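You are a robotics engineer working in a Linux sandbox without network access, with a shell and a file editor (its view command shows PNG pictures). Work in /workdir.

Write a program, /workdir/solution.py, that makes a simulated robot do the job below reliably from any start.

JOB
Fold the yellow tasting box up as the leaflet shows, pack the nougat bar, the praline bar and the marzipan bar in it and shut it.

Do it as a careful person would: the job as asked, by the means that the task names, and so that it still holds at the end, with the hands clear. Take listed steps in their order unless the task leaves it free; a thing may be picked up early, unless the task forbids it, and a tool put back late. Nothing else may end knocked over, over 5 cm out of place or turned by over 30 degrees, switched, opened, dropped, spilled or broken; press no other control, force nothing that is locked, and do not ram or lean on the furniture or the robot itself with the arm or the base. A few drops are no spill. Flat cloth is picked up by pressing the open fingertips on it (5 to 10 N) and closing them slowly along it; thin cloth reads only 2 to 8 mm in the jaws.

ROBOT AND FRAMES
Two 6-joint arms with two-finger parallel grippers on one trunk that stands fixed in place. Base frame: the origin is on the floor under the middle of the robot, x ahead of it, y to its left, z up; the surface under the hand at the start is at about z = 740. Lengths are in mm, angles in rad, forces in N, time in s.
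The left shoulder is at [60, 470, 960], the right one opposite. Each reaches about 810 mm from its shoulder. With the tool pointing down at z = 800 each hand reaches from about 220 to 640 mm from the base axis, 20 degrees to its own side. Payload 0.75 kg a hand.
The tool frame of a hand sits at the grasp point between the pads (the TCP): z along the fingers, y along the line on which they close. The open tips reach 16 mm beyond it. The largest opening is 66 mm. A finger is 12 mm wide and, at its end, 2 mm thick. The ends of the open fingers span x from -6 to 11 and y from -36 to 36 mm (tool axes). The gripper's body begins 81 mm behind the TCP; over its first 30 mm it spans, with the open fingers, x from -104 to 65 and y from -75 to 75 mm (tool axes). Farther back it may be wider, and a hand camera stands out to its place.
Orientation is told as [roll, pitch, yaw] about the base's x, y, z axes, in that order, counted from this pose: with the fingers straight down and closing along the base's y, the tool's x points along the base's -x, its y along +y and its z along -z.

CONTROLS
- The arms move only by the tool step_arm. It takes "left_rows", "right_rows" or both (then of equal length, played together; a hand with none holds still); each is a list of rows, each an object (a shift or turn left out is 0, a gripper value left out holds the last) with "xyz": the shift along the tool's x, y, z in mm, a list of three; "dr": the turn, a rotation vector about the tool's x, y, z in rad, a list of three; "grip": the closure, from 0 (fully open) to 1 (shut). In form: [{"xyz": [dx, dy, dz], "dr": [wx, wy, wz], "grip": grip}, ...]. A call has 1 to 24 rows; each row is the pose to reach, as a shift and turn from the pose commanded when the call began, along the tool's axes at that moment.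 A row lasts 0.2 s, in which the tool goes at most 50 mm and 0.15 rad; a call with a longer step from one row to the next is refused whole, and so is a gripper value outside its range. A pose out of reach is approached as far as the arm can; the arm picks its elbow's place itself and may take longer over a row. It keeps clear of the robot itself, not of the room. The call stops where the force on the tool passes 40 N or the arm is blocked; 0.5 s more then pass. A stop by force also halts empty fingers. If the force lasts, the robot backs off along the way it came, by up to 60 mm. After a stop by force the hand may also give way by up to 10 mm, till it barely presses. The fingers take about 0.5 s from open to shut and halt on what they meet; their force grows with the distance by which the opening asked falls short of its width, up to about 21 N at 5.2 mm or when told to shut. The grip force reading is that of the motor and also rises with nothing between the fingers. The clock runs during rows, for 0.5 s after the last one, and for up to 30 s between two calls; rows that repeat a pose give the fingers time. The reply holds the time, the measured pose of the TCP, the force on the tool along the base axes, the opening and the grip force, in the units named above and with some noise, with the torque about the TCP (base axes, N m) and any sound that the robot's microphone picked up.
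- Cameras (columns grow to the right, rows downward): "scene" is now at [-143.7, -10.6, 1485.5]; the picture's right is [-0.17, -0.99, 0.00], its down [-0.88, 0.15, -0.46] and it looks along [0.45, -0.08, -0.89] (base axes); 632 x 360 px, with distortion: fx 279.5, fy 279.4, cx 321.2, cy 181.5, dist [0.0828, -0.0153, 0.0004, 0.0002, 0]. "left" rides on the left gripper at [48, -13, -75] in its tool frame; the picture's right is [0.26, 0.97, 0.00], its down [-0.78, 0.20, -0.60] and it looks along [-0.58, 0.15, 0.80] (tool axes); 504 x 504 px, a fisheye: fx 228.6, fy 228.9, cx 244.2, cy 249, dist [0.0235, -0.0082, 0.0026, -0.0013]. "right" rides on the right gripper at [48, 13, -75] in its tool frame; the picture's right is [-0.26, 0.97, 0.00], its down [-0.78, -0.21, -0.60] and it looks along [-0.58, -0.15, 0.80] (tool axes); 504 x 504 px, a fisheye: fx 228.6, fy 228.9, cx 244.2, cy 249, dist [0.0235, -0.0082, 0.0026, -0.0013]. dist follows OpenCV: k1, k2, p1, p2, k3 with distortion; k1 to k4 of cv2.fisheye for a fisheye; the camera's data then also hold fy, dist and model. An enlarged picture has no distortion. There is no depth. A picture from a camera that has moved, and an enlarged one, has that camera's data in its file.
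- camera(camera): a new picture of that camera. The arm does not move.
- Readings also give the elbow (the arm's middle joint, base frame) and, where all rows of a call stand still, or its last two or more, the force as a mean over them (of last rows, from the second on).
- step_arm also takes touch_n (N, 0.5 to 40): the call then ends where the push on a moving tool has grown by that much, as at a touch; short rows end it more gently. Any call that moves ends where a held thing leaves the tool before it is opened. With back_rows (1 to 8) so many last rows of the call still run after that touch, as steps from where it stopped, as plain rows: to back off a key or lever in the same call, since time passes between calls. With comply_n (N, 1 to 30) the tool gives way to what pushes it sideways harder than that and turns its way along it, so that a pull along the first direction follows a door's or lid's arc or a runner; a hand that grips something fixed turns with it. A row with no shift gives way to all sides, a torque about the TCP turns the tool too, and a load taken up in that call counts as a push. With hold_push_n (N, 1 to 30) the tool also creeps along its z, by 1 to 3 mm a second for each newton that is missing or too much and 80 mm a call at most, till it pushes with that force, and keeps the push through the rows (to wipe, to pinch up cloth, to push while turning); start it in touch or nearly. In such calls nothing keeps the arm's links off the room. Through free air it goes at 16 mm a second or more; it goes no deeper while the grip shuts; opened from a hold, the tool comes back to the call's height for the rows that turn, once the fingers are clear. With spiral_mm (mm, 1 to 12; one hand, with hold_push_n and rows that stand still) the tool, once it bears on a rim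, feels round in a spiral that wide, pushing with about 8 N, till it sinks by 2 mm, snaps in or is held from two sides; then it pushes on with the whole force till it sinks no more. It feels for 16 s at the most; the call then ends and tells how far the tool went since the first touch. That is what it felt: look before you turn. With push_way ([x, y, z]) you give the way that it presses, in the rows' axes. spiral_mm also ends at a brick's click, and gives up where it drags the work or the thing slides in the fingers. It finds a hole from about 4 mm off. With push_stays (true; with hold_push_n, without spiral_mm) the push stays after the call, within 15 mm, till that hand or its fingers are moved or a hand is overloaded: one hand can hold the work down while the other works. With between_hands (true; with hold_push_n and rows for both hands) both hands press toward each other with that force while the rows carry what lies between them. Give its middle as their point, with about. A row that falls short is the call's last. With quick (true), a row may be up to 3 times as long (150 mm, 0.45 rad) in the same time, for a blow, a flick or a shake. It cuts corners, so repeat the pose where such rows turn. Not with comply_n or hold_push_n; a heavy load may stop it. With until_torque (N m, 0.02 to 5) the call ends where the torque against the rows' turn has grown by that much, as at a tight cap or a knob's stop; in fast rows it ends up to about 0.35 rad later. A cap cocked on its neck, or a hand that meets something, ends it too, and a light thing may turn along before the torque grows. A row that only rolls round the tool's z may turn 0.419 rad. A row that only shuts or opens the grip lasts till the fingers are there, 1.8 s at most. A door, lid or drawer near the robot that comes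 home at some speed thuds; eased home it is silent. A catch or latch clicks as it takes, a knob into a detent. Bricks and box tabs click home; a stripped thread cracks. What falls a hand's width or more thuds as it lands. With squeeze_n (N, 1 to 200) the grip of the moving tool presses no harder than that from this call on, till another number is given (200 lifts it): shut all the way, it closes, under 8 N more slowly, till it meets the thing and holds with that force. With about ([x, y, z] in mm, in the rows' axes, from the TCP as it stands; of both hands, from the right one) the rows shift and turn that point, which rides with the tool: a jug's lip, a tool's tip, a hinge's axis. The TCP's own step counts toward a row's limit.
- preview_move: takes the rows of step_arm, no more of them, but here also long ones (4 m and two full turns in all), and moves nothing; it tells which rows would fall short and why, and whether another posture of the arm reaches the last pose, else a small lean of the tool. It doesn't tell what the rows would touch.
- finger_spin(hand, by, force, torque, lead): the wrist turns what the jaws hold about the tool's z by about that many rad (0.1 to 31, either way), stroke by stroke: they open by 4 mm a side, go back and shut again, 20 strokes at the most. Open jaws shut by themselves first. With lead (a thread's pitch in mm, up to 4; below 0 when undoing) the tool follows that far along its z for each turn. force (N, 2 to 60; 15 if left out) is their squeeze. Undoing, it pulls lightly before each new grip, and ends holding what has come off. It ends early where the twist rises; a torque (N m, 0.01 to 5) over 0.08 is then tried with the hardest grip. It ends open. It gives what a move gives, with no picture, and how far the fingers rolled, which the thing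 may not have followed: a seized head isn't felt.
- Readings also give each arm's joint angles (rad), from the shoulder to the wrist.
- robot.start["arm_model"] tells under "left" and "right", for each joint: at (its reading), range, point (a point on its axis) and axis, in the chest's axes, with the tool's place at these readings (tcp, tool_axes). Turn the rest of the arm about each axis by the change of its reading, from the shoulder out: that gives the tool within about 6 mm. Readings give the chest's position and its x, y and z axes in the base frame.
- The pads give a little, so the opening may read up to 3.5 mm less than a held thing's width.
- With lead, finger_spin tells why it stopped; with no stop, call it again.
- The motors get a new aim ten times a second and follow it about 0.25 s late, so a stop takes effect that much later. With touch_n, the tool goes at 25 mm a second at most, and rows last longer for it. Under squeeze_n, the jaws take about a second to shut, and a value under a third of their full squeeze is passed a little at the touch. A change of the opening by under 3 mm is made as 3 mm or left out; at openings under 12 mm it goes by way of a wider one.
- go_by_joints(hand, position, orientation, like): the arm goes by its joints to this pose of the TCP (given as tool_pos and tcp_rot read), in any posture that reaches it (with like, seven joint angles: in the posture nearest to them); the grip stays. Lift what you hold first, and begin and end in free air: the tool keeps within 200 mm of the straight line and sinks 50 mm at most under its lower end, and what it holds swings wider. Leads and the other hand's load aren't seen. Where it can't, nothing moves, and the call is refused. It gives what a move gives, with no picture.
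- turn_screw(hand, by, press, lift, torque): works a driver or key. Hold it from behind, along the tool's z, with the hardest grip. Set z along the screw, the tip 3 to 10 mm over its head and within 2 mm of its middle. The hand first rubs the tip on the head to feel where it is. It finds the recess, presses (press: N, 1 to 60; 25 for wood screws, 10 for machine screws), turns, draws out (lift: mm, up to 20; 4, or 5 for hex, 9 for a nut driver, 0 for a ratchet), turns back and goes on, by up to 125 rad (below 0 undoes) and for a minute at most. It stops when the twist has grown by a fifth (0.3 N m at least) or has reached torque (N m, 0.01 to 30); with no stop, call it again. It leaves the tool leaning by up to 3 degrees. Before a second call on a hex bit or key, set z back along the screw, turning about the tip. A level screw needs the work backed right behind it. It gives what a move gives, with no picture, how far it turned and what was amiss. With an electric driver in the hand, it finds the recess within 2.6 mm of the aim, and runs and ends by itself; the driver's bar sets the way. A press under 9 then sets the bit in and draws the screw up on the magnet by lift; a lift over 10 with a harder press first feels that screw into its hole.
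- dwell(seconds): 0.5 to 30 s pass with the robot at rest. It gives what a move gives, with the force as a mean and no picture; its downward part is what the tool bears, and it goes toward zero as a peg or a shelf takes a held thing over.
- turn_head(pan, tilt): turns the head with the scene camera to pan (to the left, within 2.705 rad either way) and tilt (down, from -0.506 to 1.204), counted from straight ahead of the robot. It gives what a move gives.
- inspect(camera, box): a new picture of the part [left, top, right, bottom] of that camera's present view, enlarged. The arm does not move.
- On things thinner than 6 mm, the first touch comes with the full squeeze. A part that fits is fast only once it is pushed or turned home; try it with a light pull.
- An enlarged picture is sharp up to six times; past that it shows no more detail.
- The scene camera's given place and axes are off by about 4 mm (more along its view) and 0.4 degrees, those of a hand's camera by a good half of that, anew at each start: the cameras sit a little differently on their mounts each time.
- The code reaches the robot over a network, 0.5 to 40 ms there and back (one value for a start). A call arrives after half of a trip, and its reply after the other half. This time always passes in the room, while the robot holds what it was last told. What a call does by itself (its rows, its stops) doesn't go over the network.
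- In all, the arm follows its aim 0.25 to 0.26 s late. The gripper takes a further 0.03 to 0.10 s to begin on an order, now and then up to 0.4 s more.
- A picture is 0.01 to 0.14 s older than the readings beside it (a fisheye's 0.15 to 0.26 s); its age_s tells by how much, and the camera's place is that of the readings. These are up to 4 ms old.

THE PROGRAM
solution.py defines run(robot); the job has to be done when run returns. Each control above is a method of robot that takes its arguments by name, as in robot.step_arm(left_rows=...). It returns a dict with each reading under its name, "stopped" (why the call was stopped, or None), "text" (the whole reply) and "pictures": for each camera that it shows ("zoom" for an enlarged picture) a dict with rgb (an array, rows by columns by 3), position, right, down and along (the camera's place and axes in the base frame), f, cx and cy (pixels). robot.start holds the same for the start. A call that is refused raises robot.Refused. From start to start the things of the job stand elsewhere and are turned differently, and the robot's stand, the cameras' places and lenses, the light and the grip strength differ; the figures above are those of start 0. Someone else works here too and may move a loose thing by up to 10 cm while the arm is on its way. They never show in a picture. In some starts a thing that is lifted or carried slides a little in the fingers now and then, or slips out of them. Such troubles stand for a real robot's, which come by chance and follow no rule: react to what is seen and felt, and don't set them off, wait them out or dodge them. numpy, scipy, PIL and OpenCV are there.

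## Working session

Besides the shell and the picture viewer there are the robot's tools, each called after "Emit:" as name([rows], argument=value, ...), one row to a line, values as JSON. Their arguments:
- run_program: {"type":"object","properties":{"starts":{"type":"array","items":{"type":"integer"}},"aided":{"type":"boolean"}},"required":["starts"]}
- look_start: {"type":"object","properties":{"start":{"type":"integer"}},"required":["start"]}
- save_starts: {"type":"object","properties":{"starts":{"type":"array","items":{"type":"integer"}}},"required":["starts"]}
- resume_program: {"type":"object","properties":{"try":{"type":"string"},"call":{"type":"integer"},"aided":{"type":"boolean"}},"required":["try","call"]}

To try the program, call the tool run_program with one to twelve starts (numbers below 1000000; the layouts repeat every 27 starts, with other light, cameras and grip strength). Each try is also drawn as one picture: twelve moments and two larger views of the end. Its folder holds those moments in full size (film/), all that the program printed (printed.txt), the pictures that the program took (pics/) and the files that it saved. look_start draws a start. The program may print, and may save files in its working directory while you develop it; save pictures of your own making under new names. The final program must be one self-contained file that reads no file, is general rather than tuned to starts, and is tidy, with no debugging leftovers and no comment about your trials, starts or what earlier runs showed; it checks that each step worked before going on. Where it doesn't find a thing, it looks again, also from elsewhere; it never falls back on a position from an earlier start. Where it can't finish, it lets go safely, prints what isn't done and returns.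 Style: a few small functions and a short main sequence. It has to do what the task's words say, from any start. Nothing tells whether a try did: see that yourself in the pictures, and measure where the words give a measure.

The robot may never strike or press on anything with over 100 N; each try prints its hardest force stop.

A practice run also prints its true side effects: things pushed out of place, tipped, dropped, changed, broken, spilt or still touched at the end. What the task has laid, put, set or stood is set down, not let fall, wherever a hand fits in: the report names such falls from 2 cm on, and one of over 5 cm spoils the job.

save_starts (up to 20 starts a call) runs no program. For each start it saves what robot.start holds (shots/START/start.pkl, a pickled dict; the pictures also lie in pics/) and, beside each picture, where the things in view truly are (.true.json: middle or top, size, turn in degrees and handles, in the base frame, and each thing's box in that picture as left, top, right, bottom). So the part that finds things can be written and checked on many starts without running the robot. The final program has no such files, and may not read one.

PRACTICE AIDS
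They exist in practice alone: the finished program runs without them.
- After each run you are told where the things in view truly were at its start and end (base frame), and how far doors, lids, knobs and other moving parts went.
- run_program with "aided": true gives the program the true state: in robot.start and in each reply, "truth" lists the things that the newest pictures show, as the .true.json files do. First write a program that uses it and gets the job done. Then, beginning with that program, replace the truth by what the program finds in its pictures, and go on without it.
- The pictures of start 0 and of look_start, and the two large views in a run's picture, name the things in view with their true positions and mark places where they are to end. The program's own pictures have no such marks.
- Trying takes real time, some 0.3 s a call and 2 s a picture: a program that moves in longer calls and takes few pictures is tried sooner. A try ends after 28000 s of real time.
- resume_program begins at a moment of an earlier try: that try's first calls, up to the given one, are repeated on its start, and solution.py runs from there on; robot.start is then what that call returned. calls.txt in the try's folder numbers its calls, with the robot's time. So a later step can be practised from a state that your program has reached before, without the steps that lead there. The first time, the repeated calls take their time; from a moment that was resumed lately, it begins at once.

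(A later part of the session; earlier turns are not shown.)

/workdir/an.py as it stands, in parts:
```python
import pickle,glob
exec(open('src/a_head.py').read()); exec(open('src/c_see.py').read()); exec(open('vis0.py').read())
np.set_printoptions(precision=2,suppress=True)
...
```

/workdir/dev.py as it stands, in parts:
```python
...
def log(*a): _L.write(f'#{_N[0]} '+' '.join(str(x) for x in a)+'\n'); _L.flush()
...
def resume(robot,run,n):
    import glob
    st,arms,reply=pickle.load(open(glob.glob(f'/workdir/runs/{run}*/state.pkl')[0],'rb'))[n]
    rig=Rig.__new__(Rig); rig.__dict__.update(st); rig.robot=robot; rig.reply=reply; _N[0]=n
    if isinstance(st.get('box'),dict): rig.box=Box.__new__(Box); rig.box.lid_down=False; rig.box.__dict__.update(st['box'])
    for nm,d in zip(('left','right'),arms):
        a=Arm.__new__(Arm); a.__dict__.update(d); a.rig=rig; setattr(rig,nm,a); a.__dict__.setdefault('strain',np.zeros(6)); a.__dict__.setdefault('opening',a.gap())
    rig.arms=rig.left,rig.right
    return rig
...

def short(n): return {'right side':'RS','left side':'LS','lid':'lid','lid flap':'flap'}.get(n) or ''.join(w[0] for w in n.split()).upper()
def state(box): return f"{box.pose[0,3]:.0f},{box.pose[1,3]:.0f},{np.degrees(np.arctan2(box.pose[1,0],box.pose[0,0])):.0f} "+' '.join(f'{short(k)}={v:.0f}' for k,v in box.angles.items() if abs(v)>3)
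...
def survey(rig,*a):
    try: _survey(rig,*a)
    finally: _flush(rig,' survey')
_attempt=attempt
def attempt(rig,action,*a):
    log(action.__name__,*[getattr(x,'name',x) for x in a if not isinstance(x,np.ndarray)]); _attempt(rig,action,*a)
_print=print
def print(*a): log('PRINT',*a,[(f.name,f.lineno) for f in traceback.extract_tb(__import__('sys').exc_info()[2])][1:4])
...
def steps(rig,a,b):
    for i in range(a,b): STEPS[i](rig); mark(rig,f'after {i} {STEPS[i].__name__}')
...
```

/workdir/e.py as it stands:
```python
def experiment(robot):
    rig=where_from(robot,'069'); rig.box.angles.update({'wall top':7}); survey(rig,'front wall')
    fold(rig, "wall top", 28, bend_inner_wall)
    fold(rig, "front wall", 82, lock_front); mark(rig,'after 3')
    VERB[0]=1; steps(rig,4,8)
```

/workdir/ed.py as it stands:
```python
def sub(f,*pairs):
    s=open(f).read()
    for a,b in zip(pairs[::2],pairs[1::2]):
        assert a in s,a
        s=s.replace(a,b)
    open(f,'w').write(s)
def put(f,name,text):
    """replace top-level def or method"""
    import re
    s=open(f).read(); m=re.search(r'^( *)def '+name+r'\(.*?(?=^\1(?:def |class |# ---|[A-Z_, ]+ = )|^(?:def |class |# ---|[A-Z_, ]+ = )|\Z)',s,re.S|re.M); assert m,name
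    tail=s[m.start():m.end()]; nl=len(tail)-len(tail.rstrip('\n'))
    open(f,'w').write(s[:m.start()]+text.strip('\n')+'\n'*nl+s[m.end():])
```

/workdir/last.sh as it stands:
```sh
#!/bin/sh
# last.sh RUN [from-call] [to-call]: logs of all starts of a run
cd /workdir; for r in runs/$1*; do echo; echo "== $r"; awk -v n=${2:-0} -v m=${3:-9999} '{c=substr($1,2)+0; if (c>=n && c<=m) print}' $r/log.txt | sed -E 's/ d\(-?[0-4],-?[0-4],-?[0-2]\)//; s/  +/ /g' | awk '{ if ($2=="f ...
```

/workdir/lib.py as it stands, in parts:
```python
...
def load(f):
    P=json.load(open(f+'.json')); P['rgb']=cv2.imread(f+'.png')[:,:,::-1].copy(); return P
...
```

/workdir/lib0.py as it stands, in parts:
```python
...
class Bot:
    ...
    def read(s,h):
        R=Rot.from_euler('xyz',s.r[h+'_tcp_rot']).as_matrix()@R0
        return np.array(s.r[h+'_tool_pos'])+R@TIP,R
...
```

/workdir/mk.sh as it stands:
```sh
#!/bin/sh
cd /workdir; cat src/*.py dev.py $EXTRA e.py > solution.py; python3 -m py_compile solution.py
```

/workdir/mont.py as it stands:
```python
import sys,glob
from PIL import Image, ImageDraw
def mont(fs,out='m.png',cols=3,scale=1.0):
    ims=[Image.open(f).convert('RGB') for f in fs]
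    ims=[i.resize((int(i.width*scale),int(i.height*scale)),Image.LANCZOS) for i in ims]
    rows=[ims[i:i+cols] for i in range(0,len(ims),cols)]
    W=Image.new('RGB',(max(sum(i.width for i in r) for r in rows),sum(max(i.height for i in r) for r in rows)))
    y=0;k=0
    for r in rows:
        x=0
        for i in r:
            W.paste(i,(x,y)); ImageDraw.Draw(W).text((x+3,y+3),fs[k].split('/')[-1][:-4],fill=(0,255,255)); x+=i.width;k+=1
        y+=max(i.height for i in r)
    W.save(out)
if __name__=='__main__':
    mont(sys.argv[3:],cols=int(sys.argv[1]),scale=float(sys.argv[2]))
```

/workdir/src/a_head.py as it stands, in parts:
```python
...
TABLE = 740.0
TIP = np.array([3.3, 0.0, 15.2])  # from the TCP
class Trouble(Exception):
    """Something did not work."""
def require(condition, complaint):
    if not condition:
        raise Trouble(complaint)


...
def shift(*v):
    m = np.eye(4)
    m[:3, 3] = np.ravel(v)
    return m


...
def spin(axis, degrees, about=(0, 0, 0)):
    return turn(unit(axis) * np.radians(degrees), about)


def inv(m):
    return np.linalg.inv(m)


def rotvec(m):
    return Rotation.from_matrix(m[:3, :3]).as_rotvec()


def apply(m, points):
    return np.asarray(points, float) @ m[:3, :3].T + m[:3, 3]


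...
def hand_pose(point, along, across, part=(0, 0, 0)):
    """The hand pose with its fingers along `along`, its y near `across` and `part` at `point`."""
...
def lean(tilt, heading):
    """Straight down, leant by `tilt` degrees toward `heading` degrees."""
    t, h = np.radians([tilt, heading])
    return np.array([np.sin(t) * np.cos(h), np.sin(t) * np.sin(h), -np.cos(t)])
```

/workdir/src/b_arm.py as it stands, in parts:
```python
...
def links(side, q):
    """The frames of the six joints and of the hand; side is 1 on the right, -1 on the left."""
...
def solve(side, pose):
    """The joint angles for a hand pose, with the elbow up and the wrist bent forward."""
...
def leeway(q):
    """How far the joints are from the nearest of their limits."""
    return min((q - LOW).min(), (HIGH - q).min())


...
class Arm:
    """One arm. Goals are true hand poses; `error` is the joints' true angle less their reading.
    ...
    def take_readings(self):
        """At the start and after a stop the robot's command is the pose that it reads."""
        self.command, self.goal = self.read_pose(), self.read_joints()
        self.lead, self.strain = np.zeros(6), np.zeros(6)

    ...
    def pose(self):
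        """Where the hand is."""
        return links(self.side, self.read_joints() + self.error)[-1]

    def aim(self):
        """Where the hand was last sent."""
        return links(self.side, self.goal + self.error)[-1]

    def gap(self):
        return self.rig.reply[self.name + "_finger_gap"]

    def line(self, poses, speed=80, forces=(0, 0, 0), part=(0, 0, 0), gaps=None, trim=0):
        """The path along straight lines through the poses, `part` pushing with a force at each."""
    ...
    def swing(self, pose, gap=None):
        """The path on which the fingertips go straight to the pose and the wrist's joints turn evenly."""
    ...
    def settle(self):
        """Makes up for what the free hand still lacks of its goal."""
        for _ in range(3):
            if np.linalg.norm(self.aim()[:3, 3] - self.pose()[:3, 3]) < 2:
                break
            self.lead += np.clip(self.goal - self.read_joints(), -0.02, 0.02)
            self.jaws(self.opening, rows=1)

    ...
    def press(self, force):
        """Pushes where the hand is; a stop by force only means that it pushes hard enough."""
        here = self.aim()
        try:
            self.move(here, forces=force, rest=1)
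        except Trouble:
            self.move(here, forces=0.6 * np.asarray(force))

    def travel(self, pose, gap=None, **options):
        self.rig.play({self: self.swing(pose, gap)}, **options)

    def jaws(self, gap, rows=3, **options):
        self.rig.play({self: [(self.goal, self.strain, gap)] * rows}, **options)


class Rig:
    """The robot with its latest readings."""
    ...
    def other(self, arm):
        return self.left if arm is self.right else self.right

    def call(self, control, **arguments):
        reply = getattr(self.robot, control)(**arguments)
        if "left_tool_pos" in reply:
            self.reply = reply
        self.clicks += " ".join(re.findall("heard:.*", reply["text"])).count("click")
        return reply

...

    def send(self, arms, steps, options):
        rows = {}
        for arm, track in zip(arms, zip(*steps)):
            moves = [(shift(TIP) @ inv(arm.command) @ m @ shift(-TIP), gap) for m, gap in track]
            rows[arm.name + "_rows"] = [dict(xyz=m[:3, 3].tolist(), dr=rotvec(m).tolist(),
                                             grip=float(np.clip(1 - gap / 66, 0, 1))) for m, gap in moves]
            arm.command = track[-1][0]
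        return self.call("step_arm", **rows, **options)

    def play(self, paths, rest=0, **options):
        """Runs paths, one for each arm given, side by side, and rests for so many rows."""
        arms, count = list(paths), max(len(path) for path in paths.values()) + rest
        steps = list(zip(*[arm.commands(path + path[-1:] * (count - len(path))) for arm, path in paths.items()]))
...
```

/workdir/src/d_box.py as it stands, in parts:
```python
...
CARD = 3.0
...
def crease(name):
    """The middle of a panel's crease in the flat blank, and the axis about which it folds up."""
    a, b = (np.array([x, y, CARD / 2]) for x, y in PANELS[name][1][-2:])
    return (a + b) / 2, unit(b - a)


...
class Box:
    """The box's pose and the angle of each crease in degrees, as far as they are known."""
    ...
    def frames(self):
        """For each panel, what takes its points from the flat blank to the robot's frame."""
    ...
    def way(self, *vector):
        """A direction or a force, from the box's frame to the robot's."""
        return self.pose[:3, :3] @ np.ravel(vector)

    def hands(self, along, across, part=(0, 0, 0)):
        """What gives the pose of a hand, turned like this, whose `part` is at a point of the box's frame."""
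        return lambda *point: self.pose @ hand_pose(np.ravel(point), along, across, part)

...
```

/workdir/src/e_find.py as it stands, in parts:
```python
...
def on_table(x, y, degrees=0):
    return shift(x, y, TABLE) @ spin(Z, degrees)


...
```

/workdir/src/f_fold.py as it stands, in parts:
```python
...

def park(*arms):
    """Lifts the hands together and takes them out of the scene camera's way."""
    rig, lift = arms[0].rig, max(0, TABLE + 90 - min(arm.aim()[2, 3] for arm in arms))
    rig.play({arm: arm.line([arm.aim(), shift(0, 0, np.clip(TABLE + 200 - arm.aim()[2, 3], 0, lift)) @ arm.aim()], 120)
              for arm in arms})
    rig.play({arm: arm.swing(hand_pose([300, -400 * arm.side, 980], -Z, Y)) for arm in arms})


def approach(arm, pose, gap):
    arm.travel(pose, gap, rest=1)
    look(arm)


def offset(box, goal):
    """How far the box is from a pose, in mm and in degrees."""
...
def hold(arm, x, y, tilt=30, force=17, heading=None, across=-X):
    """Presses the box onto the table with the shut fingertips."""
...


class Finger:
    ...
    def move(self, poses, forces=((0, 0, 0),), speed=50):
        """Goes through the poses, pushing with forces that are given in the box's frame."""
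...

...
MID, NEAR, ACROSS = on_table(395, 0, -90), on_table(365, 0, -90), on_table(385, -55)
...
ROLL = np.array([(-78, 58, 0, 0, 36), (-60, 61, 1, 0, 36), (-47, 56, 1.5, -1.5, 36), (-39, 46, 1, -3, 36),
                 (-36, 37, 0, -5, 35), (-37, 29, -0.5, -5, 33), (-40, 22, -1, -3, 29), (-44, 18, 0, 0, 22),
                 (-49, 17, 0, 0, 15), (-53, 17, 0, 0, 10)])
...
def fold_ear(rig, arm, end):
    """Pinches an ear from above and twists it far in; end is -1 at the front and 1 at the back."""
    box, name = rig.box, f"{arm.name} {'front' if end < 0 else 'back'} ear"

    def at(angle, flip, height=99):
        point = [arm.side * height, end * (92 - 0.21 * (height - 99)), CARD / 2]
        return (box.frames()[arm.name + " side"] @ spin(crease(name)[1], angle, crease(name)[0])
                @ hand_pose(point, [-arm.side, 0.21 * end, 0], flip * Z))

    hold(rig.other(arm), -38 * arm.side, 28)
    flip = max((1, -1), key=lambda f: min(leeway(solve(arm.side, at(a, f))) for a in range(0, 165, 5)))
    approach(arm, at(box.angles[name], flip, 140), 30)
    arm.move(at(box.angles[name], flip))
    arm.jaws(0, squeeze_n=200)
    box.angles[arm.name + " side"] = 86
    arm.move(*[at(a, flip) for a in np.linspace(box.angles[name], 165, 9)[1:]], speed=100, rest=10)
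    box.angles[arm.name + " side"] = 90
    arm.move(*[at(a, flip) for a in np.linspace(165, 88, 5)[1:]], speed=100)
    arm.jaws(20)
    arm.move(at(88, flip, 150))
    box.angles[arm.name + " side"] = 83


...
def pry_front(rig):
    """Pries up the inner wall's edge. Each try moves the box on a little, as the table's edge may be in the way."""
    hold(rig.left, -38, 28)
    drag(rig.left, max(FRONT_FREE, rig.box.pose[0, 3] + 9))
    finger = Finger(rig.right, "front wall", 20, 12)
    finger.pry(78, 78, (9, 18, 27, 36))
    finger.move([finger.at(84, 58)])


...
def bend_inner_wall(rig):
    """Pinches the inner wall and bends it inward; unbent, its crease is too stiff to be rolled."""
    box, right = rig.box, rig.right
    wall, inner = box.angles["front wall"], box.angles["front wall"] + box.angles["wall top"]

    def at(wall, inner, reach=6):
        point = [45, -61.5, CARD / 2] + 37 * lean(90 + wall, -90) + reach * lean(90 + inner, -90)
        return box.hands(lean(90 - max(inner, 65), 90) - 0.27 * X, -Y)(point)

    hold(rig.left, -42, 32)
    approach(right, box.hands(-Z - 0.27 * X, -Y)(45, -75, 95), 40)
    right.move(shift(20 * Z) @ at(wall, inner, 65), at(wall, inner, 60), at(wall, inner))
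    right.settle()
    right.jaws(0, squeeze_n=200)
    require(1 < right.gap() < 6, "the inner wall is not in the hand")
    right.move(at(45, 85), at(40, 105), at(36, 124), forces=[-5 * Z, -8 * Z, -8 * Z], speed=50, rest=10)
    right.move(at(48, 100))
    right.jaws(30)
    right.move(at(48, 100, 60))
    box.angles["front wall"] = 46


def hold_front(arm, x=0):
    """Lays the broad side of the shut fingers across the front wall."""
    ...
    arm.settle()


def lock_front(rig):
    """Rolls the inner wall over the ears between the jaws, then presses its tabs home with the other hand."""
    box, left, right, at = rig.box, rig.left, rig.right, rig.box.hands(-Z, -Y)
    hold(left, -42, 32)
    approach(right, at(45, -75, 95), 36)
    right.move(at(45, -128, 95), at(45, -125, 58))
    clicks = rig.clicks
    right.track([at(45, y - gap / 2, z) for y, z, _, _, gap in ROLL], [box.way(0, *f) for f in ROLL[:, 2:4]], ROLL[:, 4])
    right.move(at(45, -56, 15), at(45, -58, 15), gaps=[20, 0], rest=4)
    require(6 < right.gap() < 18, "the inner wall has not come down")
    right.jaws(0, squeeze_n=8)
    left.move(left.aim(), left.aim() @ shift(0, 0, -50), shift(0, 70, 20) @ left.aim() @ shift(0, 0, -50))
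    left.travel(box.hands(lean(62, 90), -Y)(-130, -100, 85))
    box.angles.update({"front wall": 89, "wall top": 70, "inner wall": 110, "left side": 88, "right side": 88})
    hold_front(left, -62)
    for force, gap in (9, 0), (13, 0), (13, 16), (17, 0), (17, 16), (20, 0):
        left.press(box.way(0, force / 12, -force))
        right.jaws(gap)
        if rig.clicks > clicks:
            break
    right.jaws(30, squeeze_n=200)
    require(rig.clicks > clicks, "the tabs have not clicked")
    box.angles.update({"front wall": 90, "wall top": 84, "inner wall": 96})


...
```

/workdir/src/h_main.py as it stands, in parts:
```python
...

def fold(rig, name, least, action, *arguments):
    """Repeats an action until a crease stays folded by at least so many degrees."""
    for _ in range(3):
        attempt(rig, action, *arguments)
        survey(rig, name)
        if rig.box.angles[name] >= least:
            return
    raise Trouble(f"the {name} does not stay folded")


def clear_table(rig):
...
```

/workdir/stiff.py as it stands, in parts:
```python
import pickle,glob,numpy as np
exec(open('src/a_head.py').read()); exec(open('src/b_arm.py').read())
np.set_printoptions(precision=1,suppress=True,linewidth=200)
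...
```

```bash
cd /workdir && python3 mont.py 2 1.2 runs/074*/film/03*.png runs/074*/film/05*.png
```

```text
(no output)
```

View /workdir/m.png

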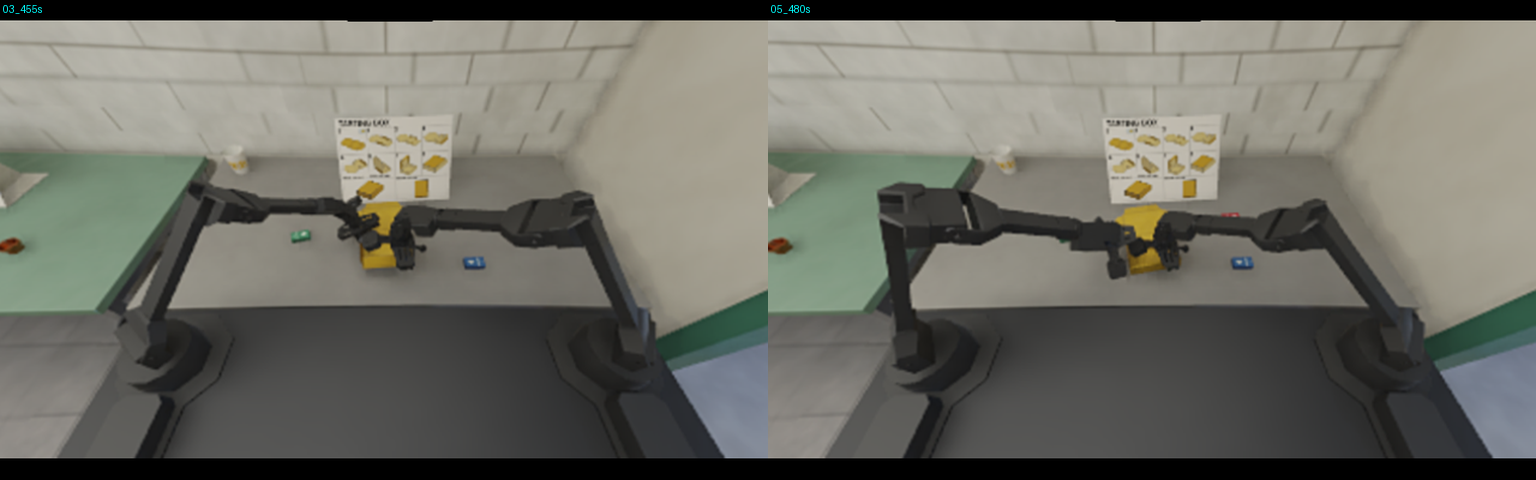

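```bash
cd /workdir && cat >> dev.py <<'E'

def _boxes(g):
    b=[((-20,-75,-126),(20,75,-90)),((20,-30,-125),(65,30,-85)),((-107,-25,-130),(-20,25,-97)),((-122,-25,-172),(-20,25,-130)),((-30,-35,-240),(30,35,-126))]
    for w,t,z0,z1 in (9,6,-20,0),(17,15,-45,-20),(26,24,-90,-45):
        b+=[((-w,g/2,z0),(w,g/2+t,z1)),((-w,-g/2-t,z0),(w,-g/2,z1))]
    return np.array(b,float)
_G=np.mgrid[0:1:5j,0:1:7j,0:1:3j].reshape(3,-1).T
def clearance(a,ga,b,gb):
    best=(999,'')
    for (p,gp),(q,gq),fl in ((a,ga),(b,gb),1),((b,gb),(a,ga),-1):
        A,B=_boxes(gp),_boxes(gq); P=apply(inv(q)@p,A[:,None,0]+_G*(A[:,None,1]-A[:,None,0]))
        d=np.maximum(B[:,0]-P[:,:,None],P[:,:,None]-B[:,1]); d=(np.linalg.norm(np.maximum(d,0),axis=-1)+np.minimum(d.max(-1),0)).min(1)
        i,j=np.unravel_index(d.argmin(),d.shape); N=['rail','cam','dummy','dummy2','wrist']+['finger']*6
        best=min(best,(int(d.min()),'-'.join([N[i],N[j]][::fl])))
    return best
_play=Rig.play; _near=[(999,'')]
def _p(self,paths,*a,**k):
    for i in range(0,max(len(p) for p in paths.values())+1,2):
        v=[]
        for arm in self.arms:
            q,_,g=paths[arm][min(i,len(paths[arm])-1)] if arm in paths else (arm.goal,0,arm.opening)
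            v+=[links(arm.side,q+arm.error)[-1],g]
        if np.linalg.norm(v[0][:3,3]-v[2][:3,3])<320: _near[0]=min(_near[0],(*clearance(*v),_N[0]))
    _play(self,paths,*a,**k)
Rig.play=_p
E
python3 - <<'E'
from ed import *
sub('dev.py',"; _attempt(rig,action,*a)\n","""; _near[0]=(999,''); ok=_attempt(rig,action,*a)
    if _near[0][0]<15: log('  peek NEAR',*_near[0])
    return ok
""")
E
cat > t.py <<'E'
from lib import *
s=open('dev.py').read(); exec(s[s.index('def _boxes'):s.index('_play=')])
for run in '069_start0','069_start4','073','074':
    S=pickle.load(open(glob.glob(f'runs/{run}*/state.pkl')[0],'rb')); o=[]
    for n,(st,arms,reply) in S.items():
        r=SimpleNamespace(reply=reply); A=[]
        for d in arms:
            a=Arm.__new__(Arm); a.__dict__.update(d); a.rig=r; A+=[a.pose(),a.gap()]
        c=clearance(*A)
        if c[0]<8 and (not o or o[-1][1]!=c): o.append((n,c))
    print(run,*[f'{n}:{c[0]} {c[1]}' for n,c in o],sep=' | ')
E
python3 t.py
```

```text
069_start0 | 162:-8 dummy-rail | 163:-7 dummy-rail | 166:-5 dummy-rail | 197:-3 rail-dummy | 198:-2 rail-dummy | 200:-4 rail-dummy | 256:-7 cam-dummy | 257:-9 cam-dummy | 259:-7 cam-dummy | 260:-6 cam-dummy | 262:7 finger-dummy | 264:-2 finger-dummy | 292:2 cam-dummy | 293:-1 cam-dummy | 294:-9 cam-dummy | 296:-8 cam-dummy | 297:-7 cam-dummy | 298:-5 cam-dummy | 299:-4 cam-dummy | 303:0 finger-dummy | 304:1 finger-dummy | 305:0 finger-dummy2 | 306:1 finger-dummy
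069_start4 | 192:-4 dummy-rail | 227:-5 rail-dummy | 228:-4 rail-dummy | 230:-1 rail-dummy | 231:-4 rail-dummy | 289:-13 cam-dummy | 292:-12 cam-dummy | 293:-13 cam-dummy
073 | 286:7 rail-dummy2 | 307:7 cam-dummy | 315:6 cam-dummy
074 | 280:7 rail-dummy2 | 301:5 cam-dummy | 302:4 cam-dummy | 304:5 cam-dummy | 307:-15 rail-dummy2 | 308:-17 rail-dummy2 | 310:-16 rail-dummy2 | 311:-17 rail-dummy2 | 313:-15 rail-dummy2
```

```bash
cd /workdir && cat > t.py <<'E'
from lib import *
s=open('dev.py').read(); exec(s[s.index('def _boxes'):s.index('_play=')])
box=Box(on_table(398,0,-90)); box.angles['right side']=86; side=1
for end,nm in (-1,'front'),(1,'back'):
    name=f'right {nm} ear'
    def at(angle, flip, height=99):
        point = [side * height, end * (92 - 0.21 * (height - 99)), CARD / 2]
        return (box.frames()["right side"] @ spin(crease(name)[1], angle, crease(name)[0]) @ hand_pose(point, [-side, 0.21 * end, 0], flip * Z))
    flip = max((1, -1), key=lambda f: min(leeway(solve(side, at(a, f))) for a in range(0, 165, 5)))
    for x,y,t,h in (-38,28,30,0),(-38,20,30,0),(-38,0,30,0),(-38,-20,30,0),(-30,-20,35,0):
        H=box.hands(lean(t,h),-X)(x,y,3)
        print(nm,flip,x,y,t,h,min((*clearance(H,0,at(a,flip),3),a) for a in range(0,166,10)),clearance(H,0,at(88,flip,150),20))
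for x,y in (-38,24),(-38,20):
  H=box.hands(lean(30,0),-X)(x,y,3)
  for k in 0,.2,.27,.36:
    print(x,y,k,clearance(H,0,box.hands(-Z-k*X,-Y)(45,-55,12),10),clearance(H,0,box.hands(lean(-34,90)-k*X,-Y)(45,-90,24),3),clearance(box.hands(lean(62,90),-Y)(-62,-49,42),0,box.hands(-Z-k*X,-Y)(45,-58,15),10))
E
python3 t.py
```

```text
front -1 -38 28 30 0 (17, 'rail-dummy', 110) (67, 'rail-dummy')
front -1 -38 20 30 0 (14, 'rail-dummy', 130) (61, 'rail-dummy')
front -1 -38 0 30 0 (7, 'rail-dummy', 120) (52, 'rail-dummy')
front -1 -38 -20 30 0 (3, 'rail-dummy', 110) (49, 'rail-dummy')
front -1 -30 -20 35 0 (7, 'rail-dummy', 90) (52, 'rail-dummy')
back 1 -38 28 30 0 (4, 'rail-dummy', 110) (50, 'rail-dummy')
back 1 -38 20 30 0 (5, 'rail-dummy', 90) (50, 'rail-dummy')
back 1 -38 0 30 0 (8, 'rail-dummy', 120) (53, 'rail-dummy')
back 1 -38 -20 30 0 (15, 'rail-dummy', 130) (62, 'rail-dummy')
back 1 -30 -20 35 0 (17, 'rail-dummy', 130) (65, 'rail-dummy')
-38 24 0 (2, 'cam-dummy') (-15, 'rail-dummy2') (10, 'rail-dummy2')
-38 24 0.2 (30, 'cam-dummy') (-2, 'rail-dummy2') (11, 'rail-dummy')
-38 24 0.27 (34, 'rail-dummy') (3, 'rail-dummy2') (16, 'rail-dummy')
-38 24 0.36 (34, 'rail-dummy') (15, 'rail-dummy2') (23, 'rail-dummy')
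-38 20 0 (2, 'cam-dummy') (-17, 'rail-dummy2') (10, 'rail-dummy2')
-38 20 0.2 (30, 'rail-dummy') (-5, 'rail-dummy2') (11, 'rail-dummy')
-38 20 0.27 (30, 'rail-dummy') (1, 'rail-dummy2') (16, 'rail-dummy')
-38 20 0.36 (30, 'rail-dummy') (13, 'rail-dummy') (23, 'rail-dummy')
```

```bash
cd /workdir
cat > t.py <<'E'
from ed import *
f='src/f_fold.py'
sub(f,"hold(rig.other(arm), -38 * arm.side, 28)","hold(rig.other(arm), -38 * arm.side, -20 * end)",
"hold(rig.left, -38, 28)","hold(rig.left, -38, 22)","hold(rig.left, -42, 32)","hold(rig.left, -38, 22)","0.27 * X","0.36 * X")
put(f,'lock_front','''
def roll_front(rig):
    """Rolls the inner wall over the ears between the jaws, and keeps it pinched."""
    box, left, right, at = rig.box, rig.left, rig.right, rig.box.hands(-Z - 0.2 * X, -Y)
    hold(left, -38, 22)
    approach(right, at(45, -75, 95), 36)
    if box.angles["front wall"] < 75:
        right.move(at(45, -128, 95), at(45, -125, 58))
        right.track([at(45, y - gap / 2, z) for y, z, _, _, gap in ROLL], [box.way(0, *f) for f in ROLL[:, 2:4]], ROLL[:, 4])
    else:
        right.move(at(45, -54, 60), at(45, -54, 20))
    right.move(at(45, -56, 15), at(45, -58, 15), gaps=[20, 0], rest=4)
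    require(6 < right.gap() < 18, "the inner wall has not come down")
    right.jaws(0, squeeze_n=8)
    left.move(left.aim(), left.aim() @ shift(0, 0, -70), shift(0, 150, 30) @ left.aim() @ shift(0, 0, -70), speed=120)
    box.angles.update({"front wall": 89, "wall top": 70, "inner wall": 110, "left side": 88, "right side": 88,
                       "left front ear": 90, "right front ear": 90})


def lock_front(rig):
    """While the right hand pinches the rolled wall, the left presses on it till its tabs click."""
    box, clicks = rig.box, rig.clicks
    roll_front(rig)
    rig.left.travel(box.hands(lean(62, 90), -Y)(-210, -80, 85))
    hold_front(rig.left, -62)
    for force, gap in (9, 0), (13, 0), (13, 16), (17, 0), (17, 16), (20, 0):
        rig.left.press(box.way(0, force / 12, -force))
        rig.right.jaws(gap)
        if rig.clicks > clicks:
            break
    require(rig.clicks > clicks, "the tabs have not clicked")
    rig.right.jaws(36, squeeze_n=200)
    box.angles.update({"front wall": 90, "wall top": 84, "inner wall": 96})
''')
f='src/h_main.py'
put(f,'attempt','''
def let_go(rig):
    """Eases off, opens the jaws that may hold something and draws the hands back along their fingers."""
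    for arm in rig.arms:
        with suppress(Trouble):
            arm.move(arm.pose())
            arm.jaws(66 * (arm.gap() > 1.5), squeeze_n=200)
    for arm in rig.arms:
        with suppress(Trouble):
            arm.move(shift(15 * Z) @ arm.aim() @ shift(-30 * Z))


def attempt(rig, action, *arguments):
    """Runs an action, takes the hands away and tells whether it ran to its end."""
    try:
        action(rig, *arguments)
        return True
    except Trouble as why:
        print(f"{action.__name__}: {why}")
        let_go(rig)
        return False
    finally:
        rig.box.lid_down = False
        park(*rig.arms)
''')
put(f,'fold','''
def fold(rig, name, least, action, *arguments):
    """Repeats an action until it has run through and a crease stays folded by at least so many degrees."""
    for _ in range(4):
        finished = attempt(rig, action, *arguments)
        survey(rig, name)
        if finished and rig.box.angles[name] >= least:
            return
    raise Trouble(f"the {name} does not stay folded")
''')
sub('src/a_head.py',"import re\n","import re\nfrom contextlib import suppress\n")
sub('src/b_arm.py','''        reply = getattr(self.robot, control)(**arguments)
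''','''        try:
            reply = getattr(self.robot, control)(**arguments)
        except self.robot.Refused as why:
            raise Trouble(f"{control} was refused: {why}") from why
''')
put('src/b_arm.py','send','''
    def send(self, arms, steps, options):
        rows = {}
        for arm, track in zip(arms, zip(*steps)):
            moves = [(shift(TIP) @ inv(arm.command) @ m @ shift(-TIP), gap) for m, gap in track]
            rows[arm.name + "_rows"] = [dict(xyz=m[:3, 3].tolist(), dr=rotvec(m).tolist(),
                                             grip=float(np.clip(1 - gap / 66, 0, 1))) for m, gap in moves]
        reply = self.call("step_arm", **rows, **options)
        for arm, (arm.command, _) in zip(arms, steps[-1]):
            pass
        return reply
'''.replace('''        for arm, (arm.command, _) in zip(arms, steps[-1]):
            pass
''','''        for arm, (command, _) in zip(arms, steps[-1]):
            arm.command = command
'''))
E
python3 t.py; ./mk.sh
```

```text
(no output)
```

Emit:
resume_program(try="069_start4", call=269, aided=true)

```text
start 4: the program ran to its end; ended at 565 s after 106 calls; force stops 2, the hardest at 46 N; side effects: none; picture: runs/075_start4/film.png
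truly, at the start (base frame, mm): yellow tasting box middle [478.0, -55.0, 741.0], turned 7.0 degrees; nougat bar middle [370.0, -277.0, 750.0], turned 1.0 degrees; yellow tasting box inside top [478.0, -53.0, 743.0], turned 7.0 degrees; praline bar middle [570.0, -272.0, 750.0], turned -176.0 degrees; marzipan bar middle [487.0, 314.0, 750.0], turned -165.0 degrees; yellow tasting box left lid wing middle [369.0, 91.0, 741.0], turned to 0.0 degrees (shut 90.0, open 0.0); yellow tasting box left back ear middle [369.0, 12.0, 741.0], turned to 0.0 degrees (shut 90.0, open 0.0); yellow tasting box inner wall middle [493.0, -178.0, 741.0], turned to 0.0 degrees (shut 90.0, open 0.0); yellow tasting box lid middle [459.0, 99.0, 741.0], turned to -0.0 degrees (shut 90.0, open 0.0); yellow tasting box lid flap middle [450.0, 169.0, 741.0], turned to 0.0 degrees (shut 90.0, open 0.0); yellow tasting box wall top middle [490.0, -156.0, 741.0], turned to -0.0 degrees (shut 90.0, open 0.0); yellow tasting box left front ear middle [389.0, -147.0, 741.0], turned to 0.0 degrees (shut 90.0, open 0.0); yellow tasting box front wall middle [488.0, -135.0, 741.0], turned to -0.0 degrees (shut 90.0, open 0.0); yellow tasting box back wall middle [468.0, 25.0, 741.0], turned to -0.0 degrees (shut 90.0, open 0.0); yellow tasting box left side middle [378.0, -67.0, 741.0], turned to 0.0 degrees (shut 90.0, open 0.0); yellow tasting box right lid wing middle [548.0, 113.0, 741.0], turned to 0.0 degrees (shut 90.0, open 0.0)
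truly, at the end (base frame, mm): yellow tasting box middle [426.0, -16.0, 742.0], turned -81.0 degrees; nougat bar middle [370.0, -277.0, 750.0], turned 1.0 degrees; yellow tasting box inside top [428.0, -16.0, 743.0], turned -81.0 degrees; praline bar middle [570.0, -272.0, 750.0], turned -176.0 degrees; marzipan bar middle [487.0, 314.0, 750.0], turned -165.0 degrees; yellow tasting box right front ear middle [375.0, -86.0, 763.0], turned to 83.0 degrees (shut 90.0, open 0.0); yellow tasting box right side middle [439.0, -99.0, 760.0], turned to 82.0 degrees (shut 90.0, open 0.0); yellow tasting box left side middle [414.0, 67.0, 760.0], turned to 82.8 degrees (shut 90.0, open 0.0); yellow tasting box inner wall middle [354.0, -27.0, 787.0], turned to 43.2 degrees (shut 90.0, open 0.0); yellow tasting box wall top middle [340.0, -29.0, 771.0], turned to 50.2 degrees (shut 90.0, open 0.0); yellow tasting box left front ear middle [358.0, 35.0, 763.0], turned to 85.8 degrees (shut 90.0, open 0.0); yellow tasting box front wall middle [352.0, -27.0, 755.0], turned to 45.3 degrees (shut 90.0, open 0.0); yellow tasting box right back ear middle [496.0, -69.0, 763.0], turned to 83.5 degrees (shut 90.0, open 0.0)
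truly, parts that move: yellow tasting box left lid wing turns from 90 (shut) to 0 (open) degrees: 0 at the start, 0 to 1.4 on the way, 1.3 at the end; yellow tasting box left back ear turns from 90 (shut) to 0 (open) degrees: 0 at the start, 0 to 83.8 on the way, 83.7 at the end; yellow tasting box inner wall turns from 90 (shut) to 0 (open) degrees: 0 at the start, 0 to 92.9 on the way, 43.2 at the end; yellow tasting box lid turns from 90 (shut) to 0 (open) degrees: -0 at the start, -0.2 to -0 on the way, -0.1 at the end; yellow tasting box lid flap turns from 90 (shut) to 0 (open) degrees: 0 at the start, 0 to 0 on the way, 0 at the end; yellow tasting box wall top turns from 90 (shut) to 0 (open) degrees: -0 at the start, -0 to 92.3 on the way, 50.2 at the end; yellow tasting box left front ear turns from 90 (shut) to 0 (open) degrees: 0 at the start, 0 to 100.2 on the way, 85.8 at the end; yellow tasting box front wall turns from 90 (shut) to 0 (open) degrees: -0 at the start, -0 to 89.7 on the way, 45.3 at the end
```

```bash
cd /workdir && W=620 ./last.sh 075
```

```text
== runs/075_start4
 | survey 0.04 428,6,-86 LS=82 LFE=86 RFE=83 RS=80 LBE=84
#270 bend_inner_wall | look l [0,0,0] 0.04 428,6,-86 FW=48 RBE=84 | held (-38, 22) [-37,23,7] | look r [-3,1,3] 0.07 428,8,-86 | survey 0.02 428,8,-85
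#287 lock_front | look l [0,0,-1] 0.04 428,8,-85 FW=44 WT=50 | held (-38, 22) [-38,21,6] | look r [1,0,0] 0.11 428,11,-85 | look l [-3,-5,2] 0.03 427,12,-85 RFE=89 WT=76/70 IW=92/110 FW=88 RS=88 LFE=89 LS=88
#318 TXT left hand out of reach, approached as far as the arm can: row 1 (row 1: the arm would meet the robot's body; short by 8.0 mm and 0.035 rad)
#319 TXT left hand out of reach, approached as far as the arm can: row 1 (row 1: the arm would meet the robot's body; short by 24.0 mm and 0.052 rad)
#319 PRINT lock_front: a move fell short: out of reach [('lock_front', 1017), ('press', 262), ('move', 234)] | peek NEAR 7 rail-dummy 321 | survey 0.02 417,28,-84 LFE=86 RFE=83/90 RS=82 IW=54/109 WT=50/69
#329 lock_front | look l [0,0,0] 0.33 423,7,-82 d(-8,24,-2) IW=54/109 FW=50/43 WT=50/69 RFE=83/90
#331 PRINT lock_front: the box is not as it was [('lock_front', 1013), ('roll_front', 995), ('hold', 1489)] | survey 0.02 423,6,-82 d(0,5,0) RFE=83/90
#340 lock_front | look l [3,9,-1] 0.14 426,-12,-81 d(1,16,-1) IW=53/108 FW=49/42 WT=50/68
#343 PRINT lock_front: a move fell short: stopped in row 5 (left hand): the force on the tool passed its limit at 46 N (the readings are from after the stop); the commanded pose is now the measured one [('lock_front', 1013), ('roll_front', 995), ('hold', 1489)] | survey 0.02 427,-21,-81 IW=53/108 WT=50/68 FW=49/41
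#352 lock_front | look l [-2,-4,1] 0.05 427,-21,-81 d(-0,5,1) IW=53/112 FW=49/42 WT=50/71 | held (-38, 22) [-40,23,7] | look r [-1,0,-1] 0.09 426,-19,-81 LS=79 IW=53/112 WT=50/71 FW=49/42
#366 PRINT lock_front: a move fell short: stopped in row 1 (right hand): the force on the tool passed its limit at 45 N (the readings are from after the stop); the commanded pose is now the measured one [('lock_front', 1013), ('roll_front', 999), ('track', 240)] | survey 0.02 426,-16,-81 LS=83 IW=43/112 WT=50/71 FW=45/37
#375 EXC [('experiment', 1527), ('fold', 1282)] Trouble('the front wall does not stay folded')
```

```bash
cd /workdir
cat > t.py <<'E'
from ed import *
f='src/f_fold.py'
put(f,'park','''
def park(*arms):
    """Lifts the hands together and takes them out of the scene camera's way."""
    rig = arms[0].rig
    for _ in range(3):
        heights = np.array([arm.aim()[2, 3] - TABLE for arm in arms])
        lifts = np.clip(200 - heights, 0, max(0, 90 - heights.min()))
        rig.play({arm: arm.line([arm.aim(), shift(lift * Z) @ arm.aim()], 120) for arm, lift in zip(arms, lifts)})
        if max(arm.lag() for arm in arms) < 12:
            break
        for arm in arms:
            arm.take_readings()
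    rig.play({arm: arm.swing(hand_pose([300, -400 * arm.side, 980], -Z, Y)) for arm in arms})
''')
put(f,'hold_front','''
def hold_front(arm, x=0, y=-49, heading=90):
    """Lays the broad side of the shut fingers on the front wall, with the tips beyond it."""
    at = arm.rig.box.hands(lean(62, heading), -lean(90, heading))
    approach(arm, at([x, y, 80] - 30 * lean(90, heading)), 0)
    arm.move(at(x, y, 52), at(x, y, 42))
    arm.settle()
''')
sub(f,'''    rig.left.travel(box.hands(lean(62, 90), -Y)(-210, -80, 85))
    hold_front(rig.left, -62)
''','''    rig.left.travel(box.hands(lean(62, 12), -X)(-170, -70, 85))
    hold_front(rig.left, -52, -45, 12)
''',"shift(0, 150, 30)","shift(0, 90, 20)")
sub('src/b_arm.py',"np.linalg.norm(self.aim()[:3, 3] - self.pose()[:3, 3]) < 2","self.lag() < 2",'''    def gap(self):''','''    def lag(self):
        return np.linalg.norm((self.aim() - self.pose())[:3, 3])

    def gap(self):''')
E
python3 t.py; sed -i "s/rig=where_from(robot,'069').*/rig=where_from(robot,'075')/; /bend_inner_wall/d" e.py; ./mk.sh; grep -n "" runs/075*/calls.txt | sed -n '1,3p;16,20p'
```

```text
1:1 1.6 s step_arm
2:2 2.7 s step_arm
3:3 4.0 s step_arm
16:16 16.7 s inspect
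17:17 16.8 s inspect
18:18 16.8 s inspect
19:19 19.8 s step_arm
20:20 19.8 s camera
```

Emit:
resume_program(try="075_start4", call=18, aided=true)

```text
start 4: the program ran to its end; ended at 17 s after 0 calls; force stops 0; side effects: none; picture: runs/076_start4/film.png
truly, at the start (base frame, mm): yellow tasting box middle [478.0, -55.0, 741.0], turned 7.0 degrees; nougat bar middle [370.0, -277.0, 750.0], turned 1.0 degrees; yellow tasting box inside top [478.0, -53.0, 743.0], turned 7.0 degrees; praline bar middle [570.0, -272.0, 750.0], turned -176.0 degrees; marzipan bar middle [487.0, 314.0, 750.0], turned -165.0 degrees; yellow tasting box left lid wing middle [369.0, 91.0, 741.0], turned to 0.0 degrees (shut 90.0, open 0.0); yellow tasting box left back ear middle [369.0, 12.0, 741.0], turned to 0.0 degrees (shut 90.0, open 0.0); yellow tasting box inner wall middle [493.0, -178.0, 741.0], turned to 0.0 degrees (shut 90.0, open 0.0); yellow tasting box lid middle [459.0, 99.0, 741.0], turned to -0.0 degrees (shut 90.0, open 0.0); yellow tasting box lid flap middle [450.0, 169.0, 741.0], turned to 0.0 degrees (shut 90.0, open 0.0); yellow tasting box wall top middle [490.0, -156.0, 741.0], turned to -0.0 degrees (shut 90.0, open 0.0); yellow tasting box left front ear middle [389.0, -147.0, 741.0], turned to 0.0 degrees (shut 90.0, open 0.0); yellow tasting box front wall middle [488.0, -135.0, 741.0], turned to -0.0 degrees (shut 90.0, open 0.0); yellow tasting box back wall middle [468.0, 25.0, 741.0], turned to -0.0 degrees (shut 90.0, open 0.0); yellow tasting box left side middle [378.0, -67.0, 741.0], turned to 0.0 degrees (shut 90.0, open 0.0); yellow tasting box right lid wing middle [548.0, 113.0, 741.0], turned to 0.0 degrees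 (shut 90.0, open 0.0)
truly, at the end (base frame, mm): yellow tasting box middle [478.0, -55.0, 741.0], turned 7.0 degrees; nougat bar middle [370.0, -277.0, 750.0], turned 1.0 degrees; yellow tasting box inside top [478.0, -53.0, 743.0], turned 7.0 degrees; praline bar middle [570.0, -272.0, 750.0], turned -176.0 degrees; marzipan bar middle [487.0, 314.0, 750.0], turned -165.0 degrees; yellow tasting box left front ear middle [389.0, -147.0, 741.0], turned to 0.0 degrees (shut 90.0, open 0.0); yellow tasting box lid flap middle [450.0, 169.0, 741.0], turned to 0.0 degrees (shut 90.0, open 0.0); yellow tasting box inner wall middle [493.0, -178.0, 741.0], turned to 0.0 degrees (shut 90.0, open 0.0); yellow tasting box wall top middle [490.0, -156.0, 741.0], turned to -0.0 degrees (shut 90.0, open 0.0); yellow tasting box left lid wing middle [369.0, 91.0, 741.0], turned to 0.0 degrees (shut 90.0, open 0.0); yellow tasting box front wall middle [488.0, -135.0, 741.0], turned to -0.0 degrees (shut 90.0, open 0.0); yellow tasting box lid middle [459.0, 99.0, 741.0], turned to -0.0 degrees (shut 90.0, open 0.0); yellow tasting box left side middle [378.0, -67.0, 741.0], turned to 0.0 degrees (shut 90.0, open 0.0)
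truly, parts that move: yellow tasting box left lid wing turns from 90 (shut) to 0 (open) degrees: 0 at the start, 0 to 0 on the way, 0 at the end; yellow tasting box left back ear turns from 90 (shut) to 0 (open) degrees: 0 at the start, 0 to 0 on the way, 0 at the end; yellow tasting box inner wall turns from 90 (shut) to 0 (open) degrees: 0 at the start, 0 to 0 on the way, 0 at the end; yellow tasting box lid turns from 90 (shut) to 0 (open) degrees: -0 at the start, -0 to -0 on the way, -0 at the end; yellow tasting box lid flap turns from 90 (shut) to 0 (open) degrees: 0 at the start, 0 to 0 on the way, 0 at the end; yellow tasting box wall top turns from 90 (shut) to 0 (open) degrees: -0 at the start, -0 to -0 on the way, -0 at the end; yellow tasting box left front ear turns from 90 (shut) to 0 (open) degrees: 0 at the start, 0 to 0 on the way, 0 at the end; yellow tasting box front wall turns from 90 (shut) to 0 (open) degrees: -0 at the start, -0 to -0 on the way, -0 at the end
```

```bash
cd /workdir && W=620 ./last.sh 076
```

```text
== runs/076_start4

#0 EXC [('experiment', 1534), ('where_from', 1494)] UnboundLocalError("cannot access local variable 'best' where it is not associated with a value")
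```

Emit:
resume_program(try="075_start4", call=287, aided=true)

```text
start 4: the program ran to its end; ended at 602 s after 121 calls; force stops 3, the hardest at 54 N; side effects: none; picture: runs/077_start4/film.png
truly, at the start (base frame, mm): yellow tasting box middle [478.0, -55.0, 741.0], turned 7.0 degrees; nougat bar middle [370.0, -277.0, 750.0], turned 1.0 degrees; yellow tasting box inside top [478.0, -53.0, 743.0], turned 7.0 degrees; praline bar middle [570.0, -272.0, 750.0], turned -176.0 degrees; marzipan bar middle [487.0, 314.0, 750.0], turned -165.0 degrees; yellow tasting box left lid wing middle [369.0, 91.0, 741.0], turned to 0.0 degrees (shut 90.0, open 0.0); yellow tasting box left back ear middle [369.0, 12.0, 741.0], turned to 0.0 degrees (shut 90.0, open 0.0); yellow tasting box inner wall middle [493.0, -178.0, 741.0], turned to 0.0 degrees (shut 90.0, open 0.0); yellow tasting box lid middle [459.0, 99.0, 741.0], turned to -0.0 degrees (shut 90.0, open 0.0); yellow tasting box lid flap middle [450.0, 169.0, 741.0], turned to 0.0 degrees (shut 90.0, open 0.0); yellow tasting box wall top middle [490.0, -156.0, 741.0], turned to -0.0 degrees (shut 90.0, open 0.0); yellow tasting box left front ear middle [389.0, -147.0, 741.0], turned to 0.0 degrees (shut 90.0, open 0.0); yellow tasting box front wall middle [488.0, -135.0, 741.0], turned to -0.0 degrees (shut 90.0, open 0.0); yellow tasting box back wall middle [468.0, 25.0, 741.0], turned to -0.0 degrees (shut 90.0, open 0.0); yellow tasting box left side middle [378.0, -67.0, 741.0], turned to 0.0 degrees (shut 90.0, open 0.0); yellow tasting box right lid wing middle [548.0, 113.0, 741.0], turned to 0.0 degrees (shut 90.0, open 0.0)
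truly, at the end (base frame, mm): yellow tasting box middle [433.0, 33.0, 742.0], turned -87.0 degrees; nougat bar middle [370.0, -277.0, 750.0], turned 1.0 degrees; yellow tasting box inside top [435.0, 33.0, 743.0], turned -87.0 degrees; praline bar middle [570.0, -272.0, 750.0], turned -176.0 degrees; marzipan bar middle [487.0, 314.0, 750.0], turned -165.0 degrees; yellow tasting box left side middle [429.0, 116.0, 760.0], turned to 84.9 degrees (shut 90.0, open 0.0); yellow tasting box left front ear middle [370.0, 91.0, 762.0], turned to 85.8 degrees (shut 90.0, open 0.0); yellow tasting box left back ear middle [490.0, 98.0, 762.0], turned to 83.7 degrees (shut 90.0, open 0.0); yellow tasting box inner wall middle [357.0, 30.0, 782.0], turned to 54.8 degrees (shut 90.0, open 0.0); yellow tasting box right side middle [437.0, -51.0, 760.0], turned to 82.0 degrees (shut 90.0, open 0.0); yellow tasting box right front ear middle [375.0, -31.0, 763.0], turned to 83.0 degrees (shut 90.0, open 0.0); yellow tasting box wall top middle [342.0, 29.0, 768.0], turned to 50.3 degrees (shut 90.0, open 0.0)
truly, parts that move: yellow tasting box left lid wing turns from 90 (shut) to 0 (open) degrees: 0 at the start, 0 to 1.4 on the way, 1.3 at the end; yellow tasting box left back ear turns from 90 (shut) to 0 (open) degrees: 0 at the start, 0 to 83.8 on the way, 83.7 at the end; yellow tasting box inner wall turns from 90 (shut) to 0 (open) degrees: 0 at the start, 0 to 94 on the way, 54.8 at the end; yellow tasting box lid turns from 90 (shut) to 0 (open) degrees: -0 at the start, -0.2 to -0 on the way, -0.1 at the end; yellow tasting box lid flap turns from 90 (shut) to 0 (open) degrees: 0 at the start, 0 to 0 on the way, 0 at the end; yellow tasting box wall top turns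 from 90 (shut) to 0 (open) degrees: -0 at the start, -0 to 92.3 on the way, 50.3 at the end; yellow tasting box left front ear turns from 90 (shut) to 0 (open) degrees: 0 at the start, 0 to 100.7 on the way, 85.8 at the end; yellow tasting box front wall turns from 90 (shut) to 0 (open) degrees: -0 at the start, -0 to 89.7 on the way, 38.7 at the end
```

```bash
cd /workdir; W=620 ./last.sh 077
```

```text
== runs/077_start4

#287 lock_front | look l [0,0,0] 0.04 428,8,-85 LBE=84 LS=82 LFE=86 FW=44 RBE=84 WT=50 RS=82 RFE=83 | held (-38, 22) [-38,21,6] | look r [1,-1,1] 0.11 427,12,-86 | look l [1,-3,4] 0.05 427,11,-86 RFE=89 WT=76 IW=94/110 FW=88 RS=87 LFE=89 LS=87
#326 PRINT lock_front: the tabs have not clicked [('lock_front', 1030), ('require', 24)] | survey 0.02 428,13,-87 LFE=86 RFE=83/90 RS=82 IW=55/109
#336 lock_front | look l [0,1,-4] 0.04 428,13,-87 IW=55/116 FW=50/42 WT=50/74 RFE=83/92 | held (-38, 22) [-37,22,6] | look r [-1,0,0] 0.09 428,14,-87 LS=84 IW=55/116 RFE=83/92 WT=50/74 FW=50/42
#351 PRINT lock_front: a move fell short: stopped in row 1 (right hand): the force on the tool passed its limit at 52 N (the readings are from after the stop); the commanded pose is now the measured one [('lock_front', 1022), ('roll_front', 1008), ('track', 243)] | survey 0.02 430,19,-87 RFE=83/92 IW=52/115
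#360 lock_front | look l [0,0,0] 0.06 430,19,-87 IW=52/114 FW=39 WT=50/70 | held (-38, 22) [-40,22,6] | look r [-1,0,0] 0.08 430,21,-87 IW=52/112 WT=50/68 FW=39/32
#375 PRINT lock_front: a move fell short: stopped in row 1 (right hand): the force on the tool passed its limit at 54 N (the readings are from after the stop); the commanded pose is now the measured one [('lock_front', 1022), ('roll_front', 1008), ('track', 243)] | survey 0.02 432,26,-87 IW=55/111 WT=50/68
#384 lock_front | look l [-1,0,0] 0.05 432,26,-87 IW=55/110 WT=50/64 | held (-38, 22) [-39,22,6] | look r [1,-1,0] 0.07 431,29,-87 IW=55/110 WT=50/63 FW=39/32
#399 PRINT lock_front: a move fell short: stopped in row 1 (right hand): the force on the tool passed its limit at 49 N (the readings are from after the stop); the commanded pose is now the measured one [('lock_front', 1022), ('roll_front', 1008), ('track', 243)] | survey 0.02 433,33,-87 IW=55/109 WT=50/63
#408 EXC [('experiment', 1535), ('fold', 1291)] Trouble('the front wall does not stay folded')
```

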